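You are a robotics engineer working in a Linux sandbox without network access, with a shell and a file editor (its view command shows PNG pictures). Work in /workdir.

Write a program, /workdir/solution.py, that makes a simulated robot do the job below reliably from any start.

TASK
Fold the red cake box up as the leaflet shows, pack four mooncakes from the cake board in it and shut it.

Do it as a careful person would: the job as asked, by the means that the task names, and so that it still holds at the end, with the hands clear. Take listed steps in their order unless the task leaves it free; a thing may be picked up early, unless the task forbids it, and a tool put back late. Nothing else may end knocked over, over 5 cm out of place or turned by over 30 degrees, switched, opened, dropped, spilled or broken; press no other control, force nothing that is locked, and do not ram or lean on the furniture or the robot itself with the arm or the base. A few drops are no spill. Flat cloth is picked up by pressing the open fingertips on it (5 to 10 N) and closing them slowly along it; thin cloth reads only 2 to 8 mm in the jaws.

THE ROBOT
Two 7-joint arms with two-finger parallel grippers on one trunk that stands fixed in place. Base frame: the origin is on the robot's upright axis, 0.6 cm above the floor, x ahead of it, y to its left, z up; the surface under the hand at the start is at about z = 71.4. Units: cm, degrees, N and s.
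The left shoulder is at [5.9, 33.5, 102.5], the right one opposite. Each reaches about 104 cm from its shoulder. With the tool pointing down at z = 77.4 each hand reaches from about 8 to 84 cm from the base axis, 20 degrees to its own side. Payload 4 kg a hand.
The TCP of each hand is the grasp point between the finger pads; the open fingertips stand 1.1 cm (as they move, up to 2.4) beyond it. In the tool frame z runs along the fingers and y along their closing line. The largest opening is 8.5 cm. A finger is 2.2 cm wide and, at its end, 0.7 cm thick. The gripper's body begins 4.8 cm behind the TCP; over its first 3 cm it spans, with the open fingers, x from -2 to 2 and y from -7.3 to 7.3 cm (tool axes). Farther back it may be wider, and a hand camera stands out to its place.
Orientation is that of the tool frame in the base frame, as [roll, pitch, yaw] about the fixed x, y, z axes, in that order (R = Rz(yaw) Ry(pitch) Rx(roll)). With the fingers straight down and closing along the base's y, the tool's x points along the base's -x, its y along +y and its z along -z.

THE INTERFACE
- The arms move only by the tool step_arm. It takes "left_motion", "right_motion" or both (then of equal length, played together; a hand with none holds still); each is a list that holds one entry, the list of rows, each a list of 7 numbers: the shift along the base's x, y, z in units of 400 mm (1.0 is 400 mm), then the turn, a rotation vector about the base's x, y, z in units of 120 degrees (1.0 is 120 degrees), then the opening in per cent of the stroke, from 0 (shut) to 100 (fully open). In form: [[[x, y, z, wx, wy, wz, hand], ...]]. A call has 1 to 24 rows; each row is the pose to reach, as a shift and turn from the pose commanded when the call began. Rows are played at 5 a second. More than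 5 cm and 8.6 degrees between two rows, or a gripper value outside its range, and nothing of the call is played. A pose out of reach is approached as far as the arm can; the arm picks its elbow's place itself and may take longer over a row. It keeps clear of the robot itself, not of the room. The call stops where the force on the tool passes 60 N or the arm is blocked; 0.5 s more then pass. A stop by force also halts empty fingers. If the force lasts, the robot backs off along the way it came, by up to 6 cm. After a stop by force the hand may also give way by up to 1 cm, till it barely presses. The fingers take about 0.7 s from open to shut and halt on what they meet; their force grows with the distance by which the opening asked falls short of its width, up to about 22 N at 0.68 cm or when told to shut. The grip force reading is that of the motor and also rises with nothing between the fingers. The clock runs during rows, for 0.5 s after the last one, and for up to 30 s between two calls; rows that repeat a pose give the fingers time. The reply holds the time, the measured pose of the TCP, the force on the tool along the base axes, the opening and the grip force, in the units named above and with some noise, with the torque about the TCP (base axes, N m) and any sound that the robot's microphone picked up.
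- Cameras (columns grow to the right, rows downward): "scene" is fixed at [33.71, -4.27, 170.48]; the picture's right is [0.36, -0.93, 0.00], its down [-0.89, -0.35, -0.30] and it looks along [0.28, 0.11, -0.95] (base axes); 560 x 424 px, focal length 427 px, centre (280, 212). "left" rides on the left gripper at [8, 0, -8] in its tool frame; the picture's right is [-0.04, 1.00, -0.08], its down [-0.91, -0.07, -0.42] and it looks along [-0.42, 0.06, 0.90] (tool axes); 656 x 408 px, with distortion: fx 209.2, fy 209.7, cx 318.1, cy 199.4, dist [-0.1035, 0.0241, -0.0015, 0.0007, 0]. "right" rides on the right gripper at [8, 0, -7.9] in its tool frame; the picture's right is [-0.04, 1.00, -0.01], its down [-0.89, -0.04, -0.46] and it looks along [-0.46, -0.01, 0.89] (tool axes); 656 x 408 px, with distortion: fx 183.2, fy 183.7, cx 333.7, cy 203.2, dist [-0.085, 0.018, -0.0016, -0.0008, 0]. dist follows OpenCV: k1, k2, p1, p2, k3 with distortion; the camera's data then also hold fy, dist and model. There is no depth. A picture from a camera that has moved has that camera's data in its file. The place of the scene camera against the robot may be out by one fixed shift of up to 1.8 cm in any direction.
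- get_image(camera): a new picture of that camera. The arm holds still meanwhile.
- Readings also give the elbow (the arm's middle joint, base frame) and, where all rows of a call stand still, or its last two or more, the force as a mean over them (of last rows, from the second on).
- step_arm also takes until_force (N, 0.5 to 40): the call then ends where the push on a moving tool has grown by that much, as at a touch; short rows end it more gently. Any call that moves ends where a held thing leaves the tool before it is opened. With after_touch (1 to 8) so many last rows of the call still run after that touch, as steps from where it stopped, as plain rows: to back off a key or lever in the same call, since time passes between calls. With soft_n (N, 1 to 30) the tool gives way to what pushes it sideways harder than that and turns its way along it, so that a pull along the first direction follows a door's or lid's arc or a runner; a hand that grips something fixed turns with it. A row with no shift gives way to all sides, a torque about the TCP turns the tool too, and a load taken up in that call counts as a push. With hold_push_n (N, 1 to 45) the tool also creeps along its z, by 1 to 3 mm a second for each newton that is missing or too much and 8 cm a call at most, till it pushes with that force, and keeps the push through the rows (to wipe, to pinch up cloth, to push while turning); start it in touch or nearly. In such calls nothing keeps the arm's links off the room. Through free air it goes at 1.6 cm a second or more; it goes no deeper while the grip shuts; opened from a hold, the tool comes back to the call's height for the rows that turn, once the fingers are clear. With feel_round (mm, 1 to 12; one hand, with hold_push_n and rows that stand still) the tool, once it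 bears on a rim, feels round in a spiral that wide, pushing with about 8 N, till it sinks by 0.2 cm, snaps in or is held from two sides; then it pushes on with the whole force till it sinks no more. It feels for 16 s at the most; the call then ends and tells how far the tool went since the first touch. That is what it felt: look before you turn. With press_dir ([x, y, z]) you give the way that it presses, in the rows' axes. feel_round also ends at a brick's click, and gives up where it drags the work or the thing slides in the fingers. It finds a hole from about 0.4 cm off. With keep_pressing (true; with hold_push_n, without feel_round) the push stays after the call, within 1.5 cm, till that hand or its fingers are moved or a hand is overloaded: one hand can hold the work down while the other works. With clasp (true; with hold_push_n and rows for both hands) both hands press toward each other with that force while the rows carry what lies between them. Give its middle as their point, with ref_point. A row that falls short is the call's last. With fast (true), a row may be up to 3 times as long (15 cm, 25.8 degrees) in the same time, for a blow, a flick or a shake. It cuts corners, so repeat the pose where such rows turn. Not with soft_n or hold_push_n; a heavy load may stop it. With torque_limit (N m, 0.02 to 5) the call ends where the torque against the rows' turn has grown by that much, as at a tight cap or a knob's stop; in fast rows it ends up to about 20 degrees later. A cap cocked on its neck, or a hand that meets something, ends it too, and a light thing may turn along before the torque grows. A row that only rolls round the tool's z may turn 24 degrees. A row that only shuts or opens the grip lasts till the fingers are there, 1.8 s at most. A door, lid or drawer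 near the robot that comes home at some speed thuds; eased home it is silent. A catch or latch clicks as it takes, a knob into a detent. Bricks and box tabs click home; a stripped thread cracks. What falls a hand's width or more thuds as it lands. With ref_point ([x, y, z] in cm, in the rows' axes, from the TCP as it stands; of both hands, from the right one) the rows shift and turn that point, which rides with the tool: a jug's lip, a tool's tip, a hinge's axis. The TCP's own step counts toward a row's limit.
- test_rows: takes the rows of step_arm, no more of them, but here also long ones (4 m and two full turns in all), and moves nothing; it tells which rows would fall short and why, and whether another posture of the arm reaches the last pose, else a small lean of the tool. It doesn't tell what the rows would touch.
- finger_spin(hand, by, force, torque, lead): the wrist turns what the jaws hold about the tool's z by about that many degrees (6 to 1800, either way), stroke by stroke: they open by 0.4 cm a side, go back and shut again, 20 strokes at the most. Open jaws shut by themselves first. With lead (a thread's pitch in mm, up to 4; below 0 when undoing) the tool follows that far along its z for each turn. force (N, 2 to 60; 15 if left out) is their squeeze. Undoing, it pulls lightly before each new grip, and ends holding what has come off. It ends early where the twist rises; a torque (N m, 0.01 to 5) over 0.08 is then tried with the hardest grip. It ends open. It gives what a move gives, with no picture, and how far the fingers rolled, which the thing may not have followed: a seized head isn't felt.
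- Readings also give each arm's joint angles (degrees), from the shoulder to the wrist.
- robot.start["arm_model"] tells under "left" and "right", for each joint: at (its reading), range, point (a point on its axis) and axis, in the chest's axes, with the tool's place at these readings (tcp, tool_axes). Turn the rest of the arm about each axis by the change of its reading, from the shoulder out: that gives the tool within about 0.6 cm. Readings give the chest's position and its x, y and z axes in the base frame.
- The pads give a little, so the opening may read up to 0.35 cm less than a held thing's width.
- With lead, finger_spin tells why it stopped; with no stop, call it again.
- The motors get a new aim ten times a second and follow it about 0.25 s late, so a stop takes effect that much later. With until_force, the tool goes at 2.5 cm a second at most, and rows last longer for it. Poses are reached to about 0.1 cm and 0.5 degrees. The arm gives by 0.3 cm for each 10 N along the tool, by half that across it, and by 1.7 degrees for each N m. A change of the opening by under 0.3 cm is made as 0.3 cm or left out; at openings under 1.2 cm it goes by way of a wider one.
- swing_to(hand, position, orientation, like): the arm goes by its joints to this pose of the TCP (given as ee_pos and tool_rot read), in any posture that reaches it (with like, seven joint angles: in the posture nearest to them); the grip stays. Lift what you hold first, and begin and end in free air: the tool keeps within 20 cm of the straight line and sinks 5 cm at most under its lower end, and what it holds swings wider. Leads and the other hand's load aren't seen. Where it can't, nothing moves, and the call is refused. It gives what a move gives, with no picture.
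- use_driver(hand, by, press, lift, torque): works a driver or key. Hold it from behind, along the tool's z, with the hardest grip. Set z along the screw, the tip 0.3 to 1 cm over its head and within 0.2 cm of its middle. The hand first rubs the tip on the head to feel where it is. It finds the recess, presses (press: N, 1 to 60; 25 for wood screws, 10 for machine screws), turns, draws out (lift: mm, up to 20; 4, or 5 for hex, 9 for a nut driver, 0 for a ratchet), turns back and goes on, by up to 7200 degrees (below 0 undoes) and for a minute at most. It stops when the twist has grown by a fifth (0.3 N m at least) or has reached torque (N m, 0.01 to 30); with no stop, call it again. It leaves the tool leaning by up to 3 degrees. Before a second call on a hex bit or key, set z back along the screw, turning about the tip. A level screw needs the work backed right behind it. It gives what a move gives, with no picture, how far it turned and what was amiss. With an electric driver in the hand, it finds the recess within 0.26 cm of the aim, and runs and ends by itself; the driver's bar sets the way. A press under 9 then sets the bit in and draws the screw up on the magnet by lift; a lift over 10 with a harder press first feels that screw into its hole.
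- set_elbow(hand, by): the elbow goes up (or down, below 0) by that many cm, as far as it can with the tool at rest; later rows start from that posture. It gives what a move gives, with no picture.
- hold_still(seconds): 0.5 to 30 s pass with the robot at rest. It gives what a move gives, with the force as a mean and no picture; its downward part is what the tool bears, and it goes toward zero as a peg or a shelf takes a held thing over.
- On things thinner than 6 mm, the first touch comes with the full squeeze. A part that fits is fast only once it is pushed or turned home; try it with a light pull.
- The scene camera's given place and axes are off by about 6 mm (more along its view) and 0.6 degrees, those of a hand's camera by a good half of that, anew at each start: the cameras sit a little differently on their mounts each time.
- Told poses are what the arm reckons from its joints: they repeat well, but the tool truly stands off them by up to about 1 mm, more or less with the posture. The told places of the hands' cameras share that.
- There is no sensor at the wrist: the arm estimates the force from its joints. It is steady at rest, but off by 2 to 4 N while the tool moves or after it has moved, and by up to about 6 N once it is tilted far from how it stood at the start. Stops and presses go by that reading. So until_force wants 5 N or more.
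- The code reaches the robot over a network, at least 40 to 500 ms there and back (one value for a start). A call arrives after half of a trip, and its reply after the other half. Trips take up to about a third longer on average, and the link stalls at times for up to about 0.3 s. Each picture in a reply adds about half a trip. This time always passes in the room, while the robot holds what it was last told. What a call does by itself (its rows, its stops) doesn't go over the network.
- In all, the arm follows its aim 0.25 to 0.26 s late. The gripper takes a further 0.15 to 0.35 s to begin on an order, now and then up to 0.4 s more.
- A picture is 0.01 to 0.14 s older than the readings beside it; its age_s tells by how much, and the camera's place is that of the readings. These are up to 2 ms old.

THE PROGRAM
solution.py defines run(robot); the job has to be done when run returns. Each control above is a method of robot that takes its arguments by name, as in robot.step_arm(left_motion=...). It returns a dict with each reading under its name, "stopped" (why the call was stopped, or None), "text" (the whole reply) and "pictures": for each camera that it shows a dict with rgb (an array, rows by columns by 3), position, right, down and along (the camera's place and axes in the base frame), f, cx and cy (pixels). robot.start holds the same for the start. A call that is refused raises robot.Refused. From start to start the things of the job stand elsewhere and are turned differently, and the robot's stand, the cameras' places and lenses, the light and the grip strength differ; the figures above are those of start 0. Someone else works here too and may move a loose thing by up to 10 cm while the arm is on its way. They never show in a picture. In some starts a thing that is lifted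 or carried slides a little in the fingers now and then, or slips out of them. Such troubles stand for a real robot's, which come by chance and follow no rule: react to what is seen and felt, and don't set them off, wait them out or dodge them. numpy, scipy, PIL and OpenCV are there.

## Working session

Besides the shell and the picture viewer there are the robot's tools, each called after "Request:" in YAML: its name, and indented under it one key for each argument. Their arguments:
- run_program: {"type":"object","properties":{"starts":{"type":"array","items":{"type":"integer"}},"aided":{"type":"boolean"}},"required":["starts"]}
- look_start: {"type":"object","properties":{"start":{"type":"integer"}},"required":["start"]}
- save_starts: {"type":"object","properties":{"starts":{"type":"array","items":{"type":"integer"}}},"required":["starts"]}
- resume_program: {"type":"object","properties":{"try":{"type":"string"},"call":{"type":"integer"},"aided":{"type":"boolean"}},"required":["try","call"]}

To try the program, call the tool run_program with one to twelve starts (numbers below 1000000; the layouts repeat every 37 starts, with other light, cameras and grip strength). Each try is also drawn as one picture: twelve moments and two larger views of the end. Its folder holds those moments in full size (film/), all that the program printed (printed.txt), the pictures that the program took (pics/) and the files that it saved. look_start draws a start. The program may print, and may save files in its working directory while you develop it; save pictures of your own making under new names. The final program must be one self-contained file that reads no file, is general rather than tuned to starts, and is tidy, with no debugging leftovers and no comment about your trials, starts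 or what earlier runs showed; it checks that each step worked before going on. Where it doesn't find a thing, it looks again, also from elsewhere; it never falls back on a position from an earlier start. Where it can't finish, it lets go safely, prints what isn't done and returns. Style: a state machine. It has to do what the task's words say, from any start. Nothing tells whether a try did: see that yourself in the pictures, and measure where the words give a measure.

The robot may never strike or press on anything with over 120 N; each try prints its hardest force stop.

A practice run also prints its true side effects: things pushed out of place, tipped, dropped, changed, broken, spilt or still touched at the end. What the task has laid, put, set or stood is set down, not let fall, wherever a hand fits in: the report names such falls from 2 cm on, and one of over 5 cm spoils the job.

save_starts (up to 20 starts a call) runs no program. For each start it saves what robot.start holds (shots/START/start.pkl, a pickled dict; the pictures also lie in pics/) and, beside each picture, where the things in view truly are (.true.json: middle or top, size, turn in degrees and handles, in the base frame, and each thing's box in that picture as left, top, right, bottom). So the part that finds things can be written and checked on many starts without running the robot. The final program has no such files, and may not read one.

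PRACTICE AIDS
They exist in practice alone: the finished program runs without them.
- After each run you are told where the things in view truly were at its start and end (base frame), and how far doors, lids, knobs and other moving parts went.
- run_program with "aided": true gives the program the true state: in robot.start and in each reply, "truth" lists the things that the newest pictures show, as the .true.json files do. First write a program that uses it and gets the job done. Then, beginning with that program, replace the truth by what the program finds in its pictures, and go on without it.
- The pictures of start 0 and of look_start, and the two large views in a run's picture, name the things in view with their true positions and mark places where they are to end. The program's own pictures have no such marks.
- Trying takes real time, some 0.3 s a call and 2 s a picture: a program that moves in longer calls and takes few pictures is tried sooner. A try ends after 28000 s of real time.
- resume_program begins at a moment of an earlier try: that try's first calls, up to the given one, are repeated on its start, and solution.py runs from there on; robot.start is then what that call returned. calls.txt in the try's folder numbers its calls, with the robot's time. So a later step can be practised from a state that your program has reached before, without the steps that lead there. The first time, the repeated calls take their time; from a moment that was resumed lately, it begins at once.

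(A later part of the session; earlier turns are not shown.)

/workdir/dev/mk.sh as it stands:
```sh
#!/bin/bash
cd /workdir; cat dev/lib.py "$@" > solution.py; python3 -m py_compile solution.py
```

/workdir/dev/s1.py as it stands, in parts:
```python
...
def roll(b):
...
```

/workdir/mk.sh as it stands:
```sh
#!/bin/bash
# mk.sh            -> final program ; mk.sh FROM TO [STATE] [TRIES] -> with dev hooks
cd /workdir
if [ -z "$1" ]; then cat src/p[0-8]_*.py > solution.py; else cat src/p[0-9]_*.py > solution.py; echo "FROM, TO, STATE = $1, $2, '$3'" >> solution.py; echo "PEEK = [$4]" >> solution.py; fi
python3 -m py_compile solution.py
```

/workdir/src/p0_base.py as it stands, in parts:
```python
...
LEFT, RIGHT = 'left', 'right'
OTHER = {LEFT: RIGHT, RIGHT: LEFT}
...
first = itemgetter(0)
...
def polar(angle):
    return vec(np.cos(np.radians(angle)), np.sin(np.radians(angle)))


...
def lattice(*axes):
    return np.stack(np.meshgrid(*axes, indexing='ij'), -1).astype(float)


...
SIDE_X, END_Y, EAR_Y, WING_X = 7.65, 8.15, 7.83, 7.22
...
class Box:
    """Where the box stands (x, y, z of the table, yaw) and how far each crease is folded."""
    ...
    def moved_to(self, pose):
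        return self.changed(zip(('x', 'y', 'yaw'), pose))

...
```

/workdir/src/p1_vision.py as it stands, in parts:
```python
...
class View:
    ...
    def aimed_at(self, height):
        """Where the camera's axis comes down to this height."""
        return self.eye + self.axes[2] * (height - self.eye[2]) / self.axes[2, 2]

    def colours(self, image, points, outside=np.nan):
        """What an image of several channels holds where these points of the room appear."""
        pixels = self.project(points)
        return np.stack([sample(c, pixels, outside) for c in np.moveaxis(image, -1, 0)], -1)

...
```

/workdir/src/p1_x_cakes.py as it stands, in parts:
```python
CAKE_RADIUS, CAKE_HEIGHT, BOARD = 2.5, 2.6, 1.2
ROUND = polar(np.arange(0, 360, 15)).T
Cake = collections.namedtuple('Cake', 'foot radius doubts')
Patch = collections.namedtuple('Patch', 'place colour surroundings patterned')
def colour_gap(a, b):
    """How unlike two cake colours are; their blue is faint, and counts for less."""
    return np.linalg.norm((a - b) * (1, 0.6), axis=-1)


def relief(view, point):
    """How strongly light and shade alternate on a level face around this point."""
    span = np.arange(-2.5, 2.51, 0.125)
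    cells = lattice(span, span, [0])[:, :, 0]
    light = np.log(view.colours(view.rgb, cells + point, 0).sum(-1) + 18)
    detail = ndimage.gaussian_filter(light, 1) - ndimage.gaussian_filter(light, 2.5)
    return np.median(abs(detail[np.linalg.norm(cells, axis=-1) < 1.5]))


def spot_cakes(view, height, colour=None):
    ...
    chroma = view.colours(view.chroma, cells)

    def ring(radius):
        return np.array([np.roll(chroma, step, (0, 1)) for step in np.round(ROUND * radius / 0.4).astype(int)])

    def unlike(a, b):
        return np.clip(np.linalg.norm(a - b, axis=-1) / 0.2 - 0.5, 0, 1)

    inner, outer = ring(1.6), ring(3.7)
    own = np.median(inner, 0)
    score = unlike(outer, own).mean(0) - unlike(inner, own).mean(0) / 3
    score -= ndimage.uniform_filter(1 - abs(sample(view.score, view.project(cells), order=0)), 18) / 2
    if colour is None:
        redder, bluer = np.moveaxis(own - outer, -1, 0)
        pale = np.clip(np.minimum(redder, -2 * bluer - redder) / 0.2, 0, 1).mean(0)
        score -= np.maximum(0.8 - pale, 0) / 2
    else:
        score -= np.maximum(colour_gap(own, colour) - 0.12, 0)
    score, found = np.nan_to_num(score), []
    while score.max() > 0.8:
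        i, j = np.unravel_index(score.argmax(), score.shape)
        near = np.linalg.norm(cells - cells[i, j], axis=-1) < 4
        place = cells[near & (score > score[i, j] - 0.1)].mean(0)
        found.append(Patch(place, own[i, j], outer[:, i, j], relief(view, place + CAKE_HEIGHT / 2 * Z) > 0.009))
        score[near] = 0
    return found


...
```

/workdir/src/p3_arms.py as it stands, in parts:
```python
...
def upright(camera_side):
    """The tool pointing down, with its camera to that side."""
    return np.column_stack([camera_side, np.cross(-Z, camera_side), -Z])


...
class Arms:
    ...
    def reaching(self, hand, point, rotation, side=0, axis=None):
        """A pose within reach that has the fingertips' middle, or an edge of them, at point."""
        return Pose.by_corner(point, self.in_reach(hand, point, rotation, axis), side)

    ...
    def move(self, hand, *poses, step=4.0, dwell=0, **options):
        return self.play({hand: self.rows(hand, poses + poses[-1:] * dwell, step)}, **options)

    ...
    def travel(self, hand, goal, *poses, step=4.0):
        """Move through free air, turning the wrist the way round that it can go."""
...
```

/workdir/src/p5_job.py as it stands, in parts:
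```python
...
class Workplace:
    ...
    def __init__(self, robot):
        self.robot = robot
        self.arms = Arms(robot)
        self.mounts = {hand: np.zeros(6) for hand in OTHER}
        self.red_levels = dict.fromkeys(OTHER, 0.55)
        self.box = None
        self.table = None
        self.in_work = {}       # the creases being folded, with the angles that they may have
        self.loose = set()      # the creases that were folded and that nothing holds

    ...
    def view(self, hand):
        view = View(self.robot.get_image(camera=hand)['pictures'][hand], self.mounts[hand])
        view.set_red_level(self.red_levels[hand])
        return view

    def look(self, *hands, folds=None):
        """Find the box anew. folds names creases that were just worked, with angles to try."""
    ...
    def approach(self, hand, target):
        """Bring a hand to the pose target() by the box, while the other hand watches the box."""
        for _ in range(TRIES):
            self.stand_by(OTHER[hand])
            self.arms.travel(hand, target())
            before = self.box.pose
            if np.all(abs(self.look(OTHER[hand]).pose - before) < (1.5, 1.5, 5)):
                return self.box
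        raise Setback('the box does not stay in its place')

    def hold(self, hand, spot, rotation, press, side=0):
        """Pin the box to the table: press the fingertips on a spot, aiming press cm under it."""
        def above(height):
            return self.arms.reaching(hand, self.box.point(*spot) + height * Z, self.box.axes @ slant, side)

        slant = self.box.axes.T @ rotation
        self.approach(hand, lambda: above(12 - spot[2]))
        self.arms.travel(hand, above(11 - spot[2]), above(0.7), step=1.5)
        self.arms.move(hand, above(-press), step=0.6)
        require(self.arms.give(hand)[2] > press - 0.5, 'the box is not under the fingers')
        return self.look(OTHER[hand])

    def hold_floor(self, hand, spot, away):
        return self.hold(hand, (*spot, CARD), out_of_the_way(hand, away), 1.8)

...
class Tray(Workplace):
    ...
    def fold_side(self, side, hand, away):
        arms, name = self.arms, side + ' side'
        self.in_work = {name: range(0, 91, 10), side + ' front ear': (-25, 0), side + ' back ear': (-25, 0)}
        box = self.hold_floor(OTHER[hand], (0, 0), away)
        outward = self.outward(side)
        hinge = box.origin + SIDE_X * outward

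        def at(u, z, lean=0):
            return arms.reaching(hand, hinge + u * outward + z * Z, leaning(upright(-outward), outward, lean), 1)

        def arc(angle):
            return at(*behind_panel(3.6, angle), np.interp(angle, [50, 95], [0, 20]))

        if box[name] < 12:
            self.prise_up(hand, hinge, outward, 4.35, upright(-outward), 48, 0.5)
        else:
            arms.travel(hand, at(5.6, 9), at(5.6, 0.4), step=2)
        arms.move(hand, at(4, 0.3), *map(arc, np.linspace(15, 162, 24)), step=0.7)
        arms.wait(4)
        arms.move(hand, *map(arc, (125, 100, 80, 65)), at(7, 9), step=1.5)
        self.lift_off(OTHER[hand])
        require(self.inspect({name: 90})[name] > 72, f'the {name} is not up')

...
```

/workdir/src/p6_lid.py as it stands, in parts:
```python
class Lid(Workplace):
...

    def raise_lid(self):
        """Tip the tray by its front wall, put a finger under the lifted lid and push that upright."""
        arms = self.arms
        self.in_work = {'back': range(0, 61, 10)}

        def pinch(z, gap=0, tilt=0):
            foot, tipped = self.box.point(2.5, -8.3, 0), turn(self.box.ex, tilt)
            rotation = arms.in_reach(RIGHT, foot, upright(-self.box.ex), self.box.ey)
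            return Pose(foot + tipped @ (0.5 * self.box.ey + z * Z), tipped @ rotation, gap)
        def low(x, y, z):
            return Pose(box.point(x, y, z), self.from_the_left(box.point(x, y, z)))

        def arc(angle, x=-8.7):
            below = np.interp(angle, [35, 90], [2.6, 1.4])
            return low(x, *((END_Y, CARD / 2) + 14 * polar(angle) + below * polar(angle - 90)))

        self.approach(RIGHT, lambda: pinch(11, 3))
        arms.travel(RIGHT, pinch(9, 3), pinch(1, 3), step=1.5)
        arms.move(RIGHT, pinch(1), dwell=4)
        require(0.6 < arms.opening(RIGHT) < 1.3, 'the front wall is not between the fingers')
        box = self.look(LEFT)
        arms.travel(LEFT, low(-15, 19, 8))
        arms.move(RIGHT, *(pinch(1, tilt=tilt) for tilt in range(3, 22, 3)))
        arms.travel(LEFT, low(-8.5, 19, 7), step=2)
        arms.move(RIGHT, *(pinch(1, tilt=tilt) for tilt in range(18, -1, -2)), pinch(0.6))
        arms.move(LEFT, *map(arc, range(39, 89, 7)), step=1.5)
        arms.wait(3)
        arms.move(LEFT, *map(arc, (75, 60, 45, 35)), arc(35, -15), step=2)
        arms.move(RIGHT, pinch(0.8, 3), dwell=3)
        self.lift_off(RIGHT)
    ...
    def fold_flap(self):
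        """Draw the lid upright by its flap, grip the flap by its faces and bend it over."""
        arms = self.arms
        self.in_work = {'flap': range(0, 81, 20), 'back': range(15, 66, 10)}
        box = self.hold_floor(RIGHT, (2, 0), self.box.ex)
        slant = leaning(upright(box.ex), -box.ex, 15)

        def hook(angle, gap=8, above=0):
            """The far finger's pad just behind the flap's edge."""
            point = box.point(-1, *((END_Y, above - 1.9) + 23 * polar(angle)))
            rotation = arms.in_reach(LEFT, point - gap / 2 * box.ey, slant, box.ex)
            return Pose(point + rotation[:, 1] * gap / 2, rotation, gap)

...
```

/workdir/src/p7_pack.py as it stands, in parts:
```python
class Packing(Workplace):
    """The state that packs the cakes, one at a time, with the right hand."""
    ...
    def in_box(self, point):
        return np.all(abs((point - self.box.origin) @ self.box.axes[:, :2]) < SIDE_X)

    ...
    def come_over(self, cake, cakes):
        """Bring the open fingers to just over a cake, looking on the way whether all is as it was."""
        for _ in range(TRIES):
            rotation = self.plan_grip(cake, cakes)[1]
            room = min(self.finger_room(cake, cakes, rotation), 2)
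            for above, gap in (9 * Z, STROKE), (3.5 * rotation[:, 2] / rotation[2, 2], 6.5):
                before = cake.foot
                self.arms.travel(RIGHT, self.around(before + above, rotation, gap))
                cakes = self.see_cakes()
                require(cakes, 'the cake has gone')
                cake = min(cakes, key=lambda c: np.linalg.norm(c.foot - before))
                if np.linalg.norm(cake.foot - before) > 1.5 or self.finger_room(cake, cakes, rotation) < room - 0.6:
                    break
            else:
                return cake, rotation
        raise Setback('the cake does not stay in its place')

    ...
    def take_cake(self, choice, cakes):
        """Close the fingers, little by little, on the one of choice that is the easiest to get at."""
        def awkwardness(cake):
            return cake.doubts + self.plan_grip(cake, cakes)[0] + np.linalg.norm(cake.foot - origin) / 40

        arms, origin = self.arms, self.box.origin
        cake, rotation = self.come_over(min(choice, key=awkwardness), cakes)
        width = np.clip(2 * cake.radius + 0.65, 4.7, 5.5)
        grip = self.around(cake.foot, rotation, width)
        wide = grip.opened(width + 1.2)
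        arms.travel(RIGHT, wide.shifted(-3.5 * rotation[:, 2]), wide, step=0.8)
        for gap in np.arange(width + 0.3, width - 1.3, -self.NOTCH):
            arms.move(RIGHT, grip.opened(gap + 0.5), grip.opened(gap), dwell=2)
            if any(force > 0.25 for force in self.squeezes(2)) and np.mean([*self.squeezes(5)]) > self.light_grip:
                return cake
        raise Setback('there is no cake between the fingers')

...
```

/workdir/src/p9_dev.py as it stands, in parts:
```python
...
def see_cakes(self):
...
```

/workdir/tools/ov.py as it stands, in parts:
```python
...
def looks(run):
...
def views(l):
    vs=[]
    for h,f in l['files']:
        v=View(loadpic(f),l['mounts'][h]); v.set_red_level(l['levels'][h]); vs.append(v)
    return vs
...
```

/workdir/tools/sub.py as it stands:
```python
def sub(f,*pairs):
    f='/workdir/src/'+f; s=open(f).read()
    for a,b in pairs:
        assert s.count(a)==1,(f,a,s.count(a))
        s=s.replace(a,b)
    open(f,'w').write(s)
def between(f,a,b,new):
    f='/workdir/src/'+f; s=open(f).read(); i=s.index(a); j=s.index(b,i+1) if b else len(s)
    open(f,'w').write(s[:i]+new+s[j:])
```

View /workdir/v/a.png

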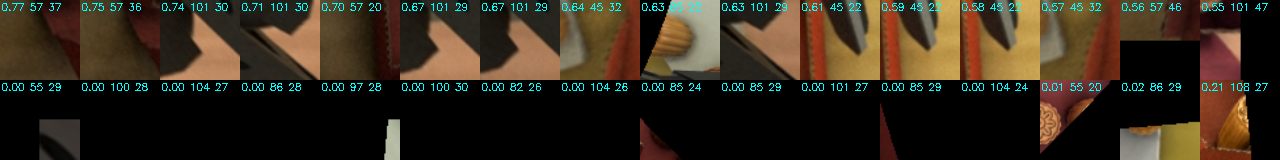

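```bash
cd /workdir && cat > /tmp/e5.py <<'EOF'
exec(open('/workdir/tools/sub.py').read())
between('p1_x_cakes.py', 'def relief(', '    def unlike(', '''def level_grid(middle, reach, step):
    span = np.arange(-round(reach / step), round(reach / step) + 1) * step
    return lattice(span, span, [0])[:, :, 0] + middle


def ring(grid, radius):
    """For each cell of a grid, the values that lie on a circle around it."""
    return np.array([np.roll(grid, step, (0, 1)) for step in np.round(ROUND * radius / CELL).astype(int)])


def relief(view, cells):
    """The fine play of light and shade on a level grid, such as a cake's pattern makes."""
    light = np.log(view.colours(view.rgb, cells, 0).sum(-1) + 18)
    return ndimage.gaussian_filter(light, 1) - ndimage.gaussian_filter(light, 2.5)


def is_patterned(view, top):
    cells = level_grid(top, 2.5, CELL / 3)
    return np.median(abs(relief(view, cells)[np.linalg.norm(cells - top, axis=-1) < 1.5])) > 0.009


def rate_tops(view, middle, colour):
    """Rate each cell as the middle of a cake's top by its pattern, which shows even on wood of its colour."""
    cells = level_grid(middle, SIGHT, CELL / 3)
    slopes = np.stack(np.gradient(relief(view, cells)), -1) @ polar(np.arange(0, 180, 30))
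    busy = ndimage.gaussian_filter(abs(slopes), (3, 3, 0)).min(-1)
    chroma = ndimage.gaussian_filter(view.colours(view.chroma, cells, 9), (2, 2, 0))
    like = (np.clip(busy / 0.005 - 1, 0, 1) * np.clip(2 - colour_gap(chroma, colour) / 0.15, 0, 1))[::3, ::3]
    return ndimage.uniform_filter(like, 9) - np.median(ring(like, 3.7), 0)


def spot_cakes(view, height, colour=None):
    """Find round patches of a cake's size at this height, the clearest first.

    With no colour given, a patch has to be golden brown against something pale.
    """
    middle, to_top = view.aimed_at(height), CAKE_HEIGHT / 2 * Z
    cells = level_grid(middle, SIGHT, CELL)
    chroma = view.colours(view.chroma, cells)

''')
sub('p1_x_cakes.py',
("ROUND = polar", "SIGHT, CELL = 36, 0.4   # how far around its aim a picture is searched, and in what steps\nROUND = polar"),
("ring(1.6), ring(3.7)", "ring(chroma, 1.6), ring(chroma, 3.7)"),
("- 0.12, 0)\n", "- 0.12, 0)\n        score = np.maximum(score, rate_tops(view, middle + to_top, colour) - 0.03)\n"),
("relief(view, place + CAKE_HEIGHT / 2 * Z) > 0.009", "is_patterned(view, place + to_top)"))

sub('p5_job.py',
("""        self.in_work = {}       # the creases""", """        self.bias = np.zeros(3)  # by how much the one camera that watches the box misplaces it
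        self.in_work = {}        # the creases"""),
("        self.loose = set()      #", "        self.loose = set()       #"),
("""            if np.all(abs(self.look(OTHER[hand]).pose - before) < (1.5, 1.5, 5)):
                return self.box
""", """            shift = self.look(OTHER[hand]).pose - before
            if np.all(abs(shift) < (1.1, 1.1, 3)):
                self.bias = shift * 2 / 3
                return self.correct_bias()
"""),
("""    def hold(self, hand""", """    def correct_bias(self):
        self.box = self.box.moved_to(self.box.pose - self.bias)
        return self.box

    def watch(self, hand):
        \"\"\"Have the hand that watched an approach look once more.\"\"\"
        self.look(hand)
        return self.correct_bias()

    def hold(self, hand"""),
("        return self.look(OTHER[hand])\n", "        return self.watch(OTHER[hand])\n"))
sub('p6_lid.py',
("""        box = self.look(LEFT)
        arms.travel(LEFT, low(-15, 19, 8))""", """        self.watch(LEFT)
        self.clear_back_hinge()
        box = self.box
        arms.travel(LEFT, low(-15, 19, 8))"""),
("""    def raise_lid(self):""", """    def clear_back_hinge(self):
        \"\"\"Nudge the left back ear in: a hand in the tray may have pushed it out over the back wall.\"\"\"
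        def at(y, z, x=-4):
            point = self.box.point(x, EAR_Y + y, z)
            return self.arms.reaching(LEFT, point, upright(self.box.ey), -1, self.box.ex)

        self.arms.travel(LEFT, at(2.5, 12, -15), at(2.5, 8))
        self.arms.move(LEFT, at(2.5, 2), at(-0.2, 2), step=0.8, dwell=3)
        self.arms.move(LEFT, at(2.5, 2), at(2.5, 8), at(6, 10, -15), step=2)

    def raise_lid(self):"""),
("self.hold_floor(RIGHT, (2, 0), self.box.ex)", "self.hold_floor(RIGHT, (0.6, 0), self.box.ex)"))
sub('p6_lid.py', ("""        self.watch(LEFT)
        self.clear_back_hinge()
        box = self.box
""", """        box = self.watch(LEFT)
        self.clear_back_hinge()
"""))
EOF
python3 /tmp/e5.py && ./mk.sh 0 20 && grep -n "CELL\b" src/p2*.py | head -3; sed -n 128,149p src/p0_base.py
cat > /tmp/ck.py <<'EOF'
import sys; A=sys.argv[1:]; sys.argv=['x']; exec(open('/workdir/tools/ov.py').read().split("if __name__")[0])
from multiprocessing import Pool
D=[]
for d in sorted(sum((glob.glob(f'/workdir/runs/{a}_*') for a in A),[])):
    if d[-7:] in('start59','start56'): continue
    D+=[dict(l,run=d[14:]) for l in looks(d[14:]) if 'cakes' in l and l['sample']]
def f(k):
    l=D[k]; v=views(l)[0]; j=Packing.__new__(Packing); j.box=Box(**l['fit']); j.view=lambda h:v; j.sample_cake=Patch(*l['sample'][:3],True)
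    C=np.array([q['centre'] for q in l['cakes']]).reshape(-1,3); out=[]
    for c in j.see_cakes():
        d=np.linalg.norm(C[:,:2]-c.foot[:2],axis=1); out.append((l['run'],l['n'],d.min() if len(d) else 99,np.linalg.norm(c.foot-v.eye),c.doubts,2*c.radius-l['cakes'][0]['size'][0] if len(d) else 0,j.in_box(c.foot)))
    return out
if __name__=='__main__':
    with Pool(2) as P: R=sum(P.map(f,range(len(D))),[])
    print(len(D),len(R),'false',[(r[0],r[1],round(float(r[2]),1),round(float(r[3])),r[4],bool(r[6])) for r in R if r[2]>1.5])
    for a,b in (0,18.5),(18.5,25),(25,99):
        e=np.array([(r[2],r[5]) for r in R if a<r[3]<=b and r[2]<1.5]); print(a,len(e),np.percentile(e[:,0],[50,90,99,100]),np.percentile(e[:,1],[0,1,50,99,100]))
EOF
time python3 /tmp/ck.py 082 071
```

```text
class Box:
    """Where the box stands (x, y, z of the table, yaw) and how far each crease is folded."""

    def __init__(self, **state):
        self.state = {**dict.fromkeys(PANELS, 0.0), **state}
        self.pose = vec(self['x'], self['y'], self['yaw'])
        self.origin = vec(self['x'], self['y'], self['z'])
        self.axes = turn(Z, self['yaw'])
        self.ex, self.ey = self.axes.T[:2]

    def __getitem__(self, key):
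        return self.state[key]

    def changed(self, changes):
        return Box(**{**self.state, **dict(changes)})

    def moved_to(self, pose):
        return self.changed(zip(('x', 'y', 'yaw'), pose))

    def point(self, x, y, z):
        return self.origin + self.axes @ (x, y, z)

319 902 false [('071_start45', 344, 26.5, 48, 5.5, False), ('071_start45', 354, 26.6, 48, 5.5, False), ('071_start45', 364, 26.8, 49, 5.5, False), ('071_start45', 366, 2.2, 42, 0.5, False), ('071_start45', 374, 26.5, 48, 5.5, False), ('071_start45', 384, 26.2, 48, 5.5, False), ('071_start50', 422, 2.2, 28, 0.5, True), ('071_start51', 441, 2.5, 44, 0.5, True), ('071_start51', 466, 2.7, 44, 0.5, True), ('071_start51', 495, 2.7, 44, 0.5, True), ('071_start55', 399, 1.8, 31, 0.5, False), ('071_start57', 375, 1.8, 44, 0.0, False), ('082_start85', 405, 2.5, 28, 0.5, True), ('082_start85', 460, 3.3, 32, 0.5, True), ('082_start85', 522, 2.9, 45, 0.5, True)]
0 51 [0.22 0.3  0.47 0.57] [-0.88 -0.85 -0.65 -0.04  0.21]
18.5 194 [0.14 0.31 0.8  0.84] [-1.6  -1.32 -0.59 -0.31 -0.22]
25 642 [0.16 0.48 0.96 1.44] [-2.98 -1.6  -0.51  0.23  1.44]
real	0m43.099s
user	1m15.856s
sys	0m7.180s
```

```bash
cd /workdir && cat > /tmp/e6.py <<'EOF'
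exec(open('/workdir/tools/sub.py').read())
sub('p7_pack.py', ("return cake, rotation", "return cake._replace(foot=(cake.foot + before) / 2), rotation"), ("0.65, 4.7, 5.5)", "0.65, 5, 5.5)"))
EOF
python3 /tmp/e6.py && ./mk.sh 0 20; sed -n '/=== 3/,/=== 4/p' runs/082_start104/printed.txt | sed 's/ gap.*el/ el/' | awk '/===/{n=0} {n++} n>=7 && n<=19' | cut -c1-120; echo; grep -c "side is not up" runs/0{71,82,62}_*/printed.txt | grep -v ":0" | sed 's/runs.//; s/.printed.txt//' | tr '\n' ' '; grep -h "is not up" runs/0{71,82,62}_*/printed.txt | sort | uniq -c
```

```text
 [32] look l [ 48.5   4.9 -21.8] err [ 0.15 -0.13] 0.2 ag [0.99]  
      .[34] l [-13.9  -0.1   0.9] give [-0.01 -0.06 -0.08] el [ 27  17 135]
      .[35] l [-13.9  -0.   -0. ] give [ 0.   -0.05  0.22] el [ 28  16 134]
      .[36] l [-13.2  -0.    0. ] give [-0.06 -0.05  0.13] el [ 28  16 134]
      .[37] l [-13.1  -0.    0. ] give [-1.65 -0.04  0.14] el [ 28  16 134]
      .[37] r [0.  0.1 0.3] give [0.54 0.11 1.81] el [ 41 -20 122]
      .[38] l [-10.7  -0.    2.8] give [ 0.02 -0.03  0.01] el [ 27  17 135]
      .[39] l [-14.1  -0.    3.2] give [ 0.02 -0.05 -0.01] el [ 25  18 137]
      .[39] r [0.  0.4 0.3] give [0.04 0.34 1.8 ] el [ 41 -20 122]
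      .[40] l [-14.3   0.    0.2] give [-0.   -0.   -0.07] el [ 27  16 135]
      .[42] l [-5.3  0.   1. ] give [ 0.03 -0.01 -0.  ] el [ 26  13 134]
      .[44] l [-15.7  -0.    9. ] give [ 0.01 -0.04  0.04] el [ 20  21 140]
      .[45] r [0.  0.  0.8] give [ 0.02  0.01 -0.06] el [ 40 -20 123]
 [62] look l [ 48.8   5.  -22. ] err [-0.05 -0.04] -0.1 ag [0.94] LS=15/3 
      .[64] l [-14.4  -0.    0.3] give [-0.   -0.05 -0.07] el [ 27  16 135]
      .[66] l [-5.3 -0.   1.1] give [ 0.01 -0.05  0.03] el [ 26  14 134]
      .[68] l [-15.7  -0.1   9. ] give [ 0.   -0.07  0.01] el [ 21  21 140]
      .[69] r [ 0.1 -0.1  0.9] give [ 0.04 -0.07 -0.04] el [ 40 -20 123]
      .[70] r [ 0.1 -0.  12. ] give [ 0.02 -0.02 -0.02] el [ 37 -21 128]
      .[71] l [-8.3 18.1 16.9] give [ 0.07 -0.03 -0.07] el [ 26  40 139]
      .[72] r [ 13.7 -16.   17. ] give [-0.    0.03  0.01] el [ 34 -34 134]
 [74] look lr [ 48.7   5.  -22.1] err [-0.09 -0.15] -0.2 ag [0.96 0.99] LS=12/nan LFE=-1/nan LBE=0/0 
Setback at "fold one side up": the left side is not up
      .[75] l [-8.3 18.1 25.5] give [ 0.03 -0.06  0.02] el [ 22  39 141]
      .[76] r [ 13.7 -16.   25.5] give [-0.03 -0.02  0.02] el [ 31 -34 136]
      .[77] l [-8.4 18.1 16.9] give [ 0.09 -0.02 -0.09] el [ 26  40 139]
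 [86] look l [ 48.9   5.  -22. ] err [-0.02 -0.06] 0.2 ag [0.97] LS=12/4 
      .[88] l [-13.9  -0.1   1. ] give [-0.01 -0.07 -0.01] el [ 27  17 135]
      .[89] l [-13.8  -0.1  -0. ] give [ 0.05 -0.07  0.22] el [ 28  16 134]
      .[90] l [-13.1  -0.   -0. ] give [ 0.01 -0.03  0.12] el [ 28  16 134]
      .[91] l [-13.  -0.   0.] give [-1.52 -0.03  0.15] el [ 29  16 134]
      .[91] r [0.1 0.1 0.3] give [0.53 0.09 1.81] el [ 41 -20 122]
      .[92] l [-11.5   0.1   2.8] give [-0.88  0.03  0.01] el [ 27  18 135]
      .[93] l [-14.1  -0.    3.3] give [ 0.05 -0.05  0.06] el [ 26  18 137]
      .[93] r [0.2 0.4 0.3] give [0.13 0.32 1.82] el [ 41 -20 122]
      .[94] l [-14.3  -0.    0.3] give [-0.04 -0.02  0.01] el [ 28  17 135]
      .[96] l [-5.4 -0.1  1.9] give [-0.14 -0.09  0.86] el [ 25  14 135]
      .[98] l [-15.8  -0.1   9. ] give [-0.02 -0.08 -0.02] el [ 21  21 140]
      .[99] r [ 0.  -0.   0.8] give [-0.03 -0.06 -0.07] el [ 40 -19 123]

071_start43:1 071_start5:1 082_start100:1 082_start104:2 082_start107:1 062_start11:2 062_start2:1 062_start4:1 062_start7:1       9 Setback at "fold one side up": the left side is not up
      1 Setback at "fold one side up": the right side is not up
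      1 Setback at "fold the other side up": the right side is not up
```

```bash
cd /workdir && sed -i 's/if box\[name\] < 12:/if box[name] < 25:/' src/p5_job.py && ./mk.sh 0 20
```

```text
(no output)
```

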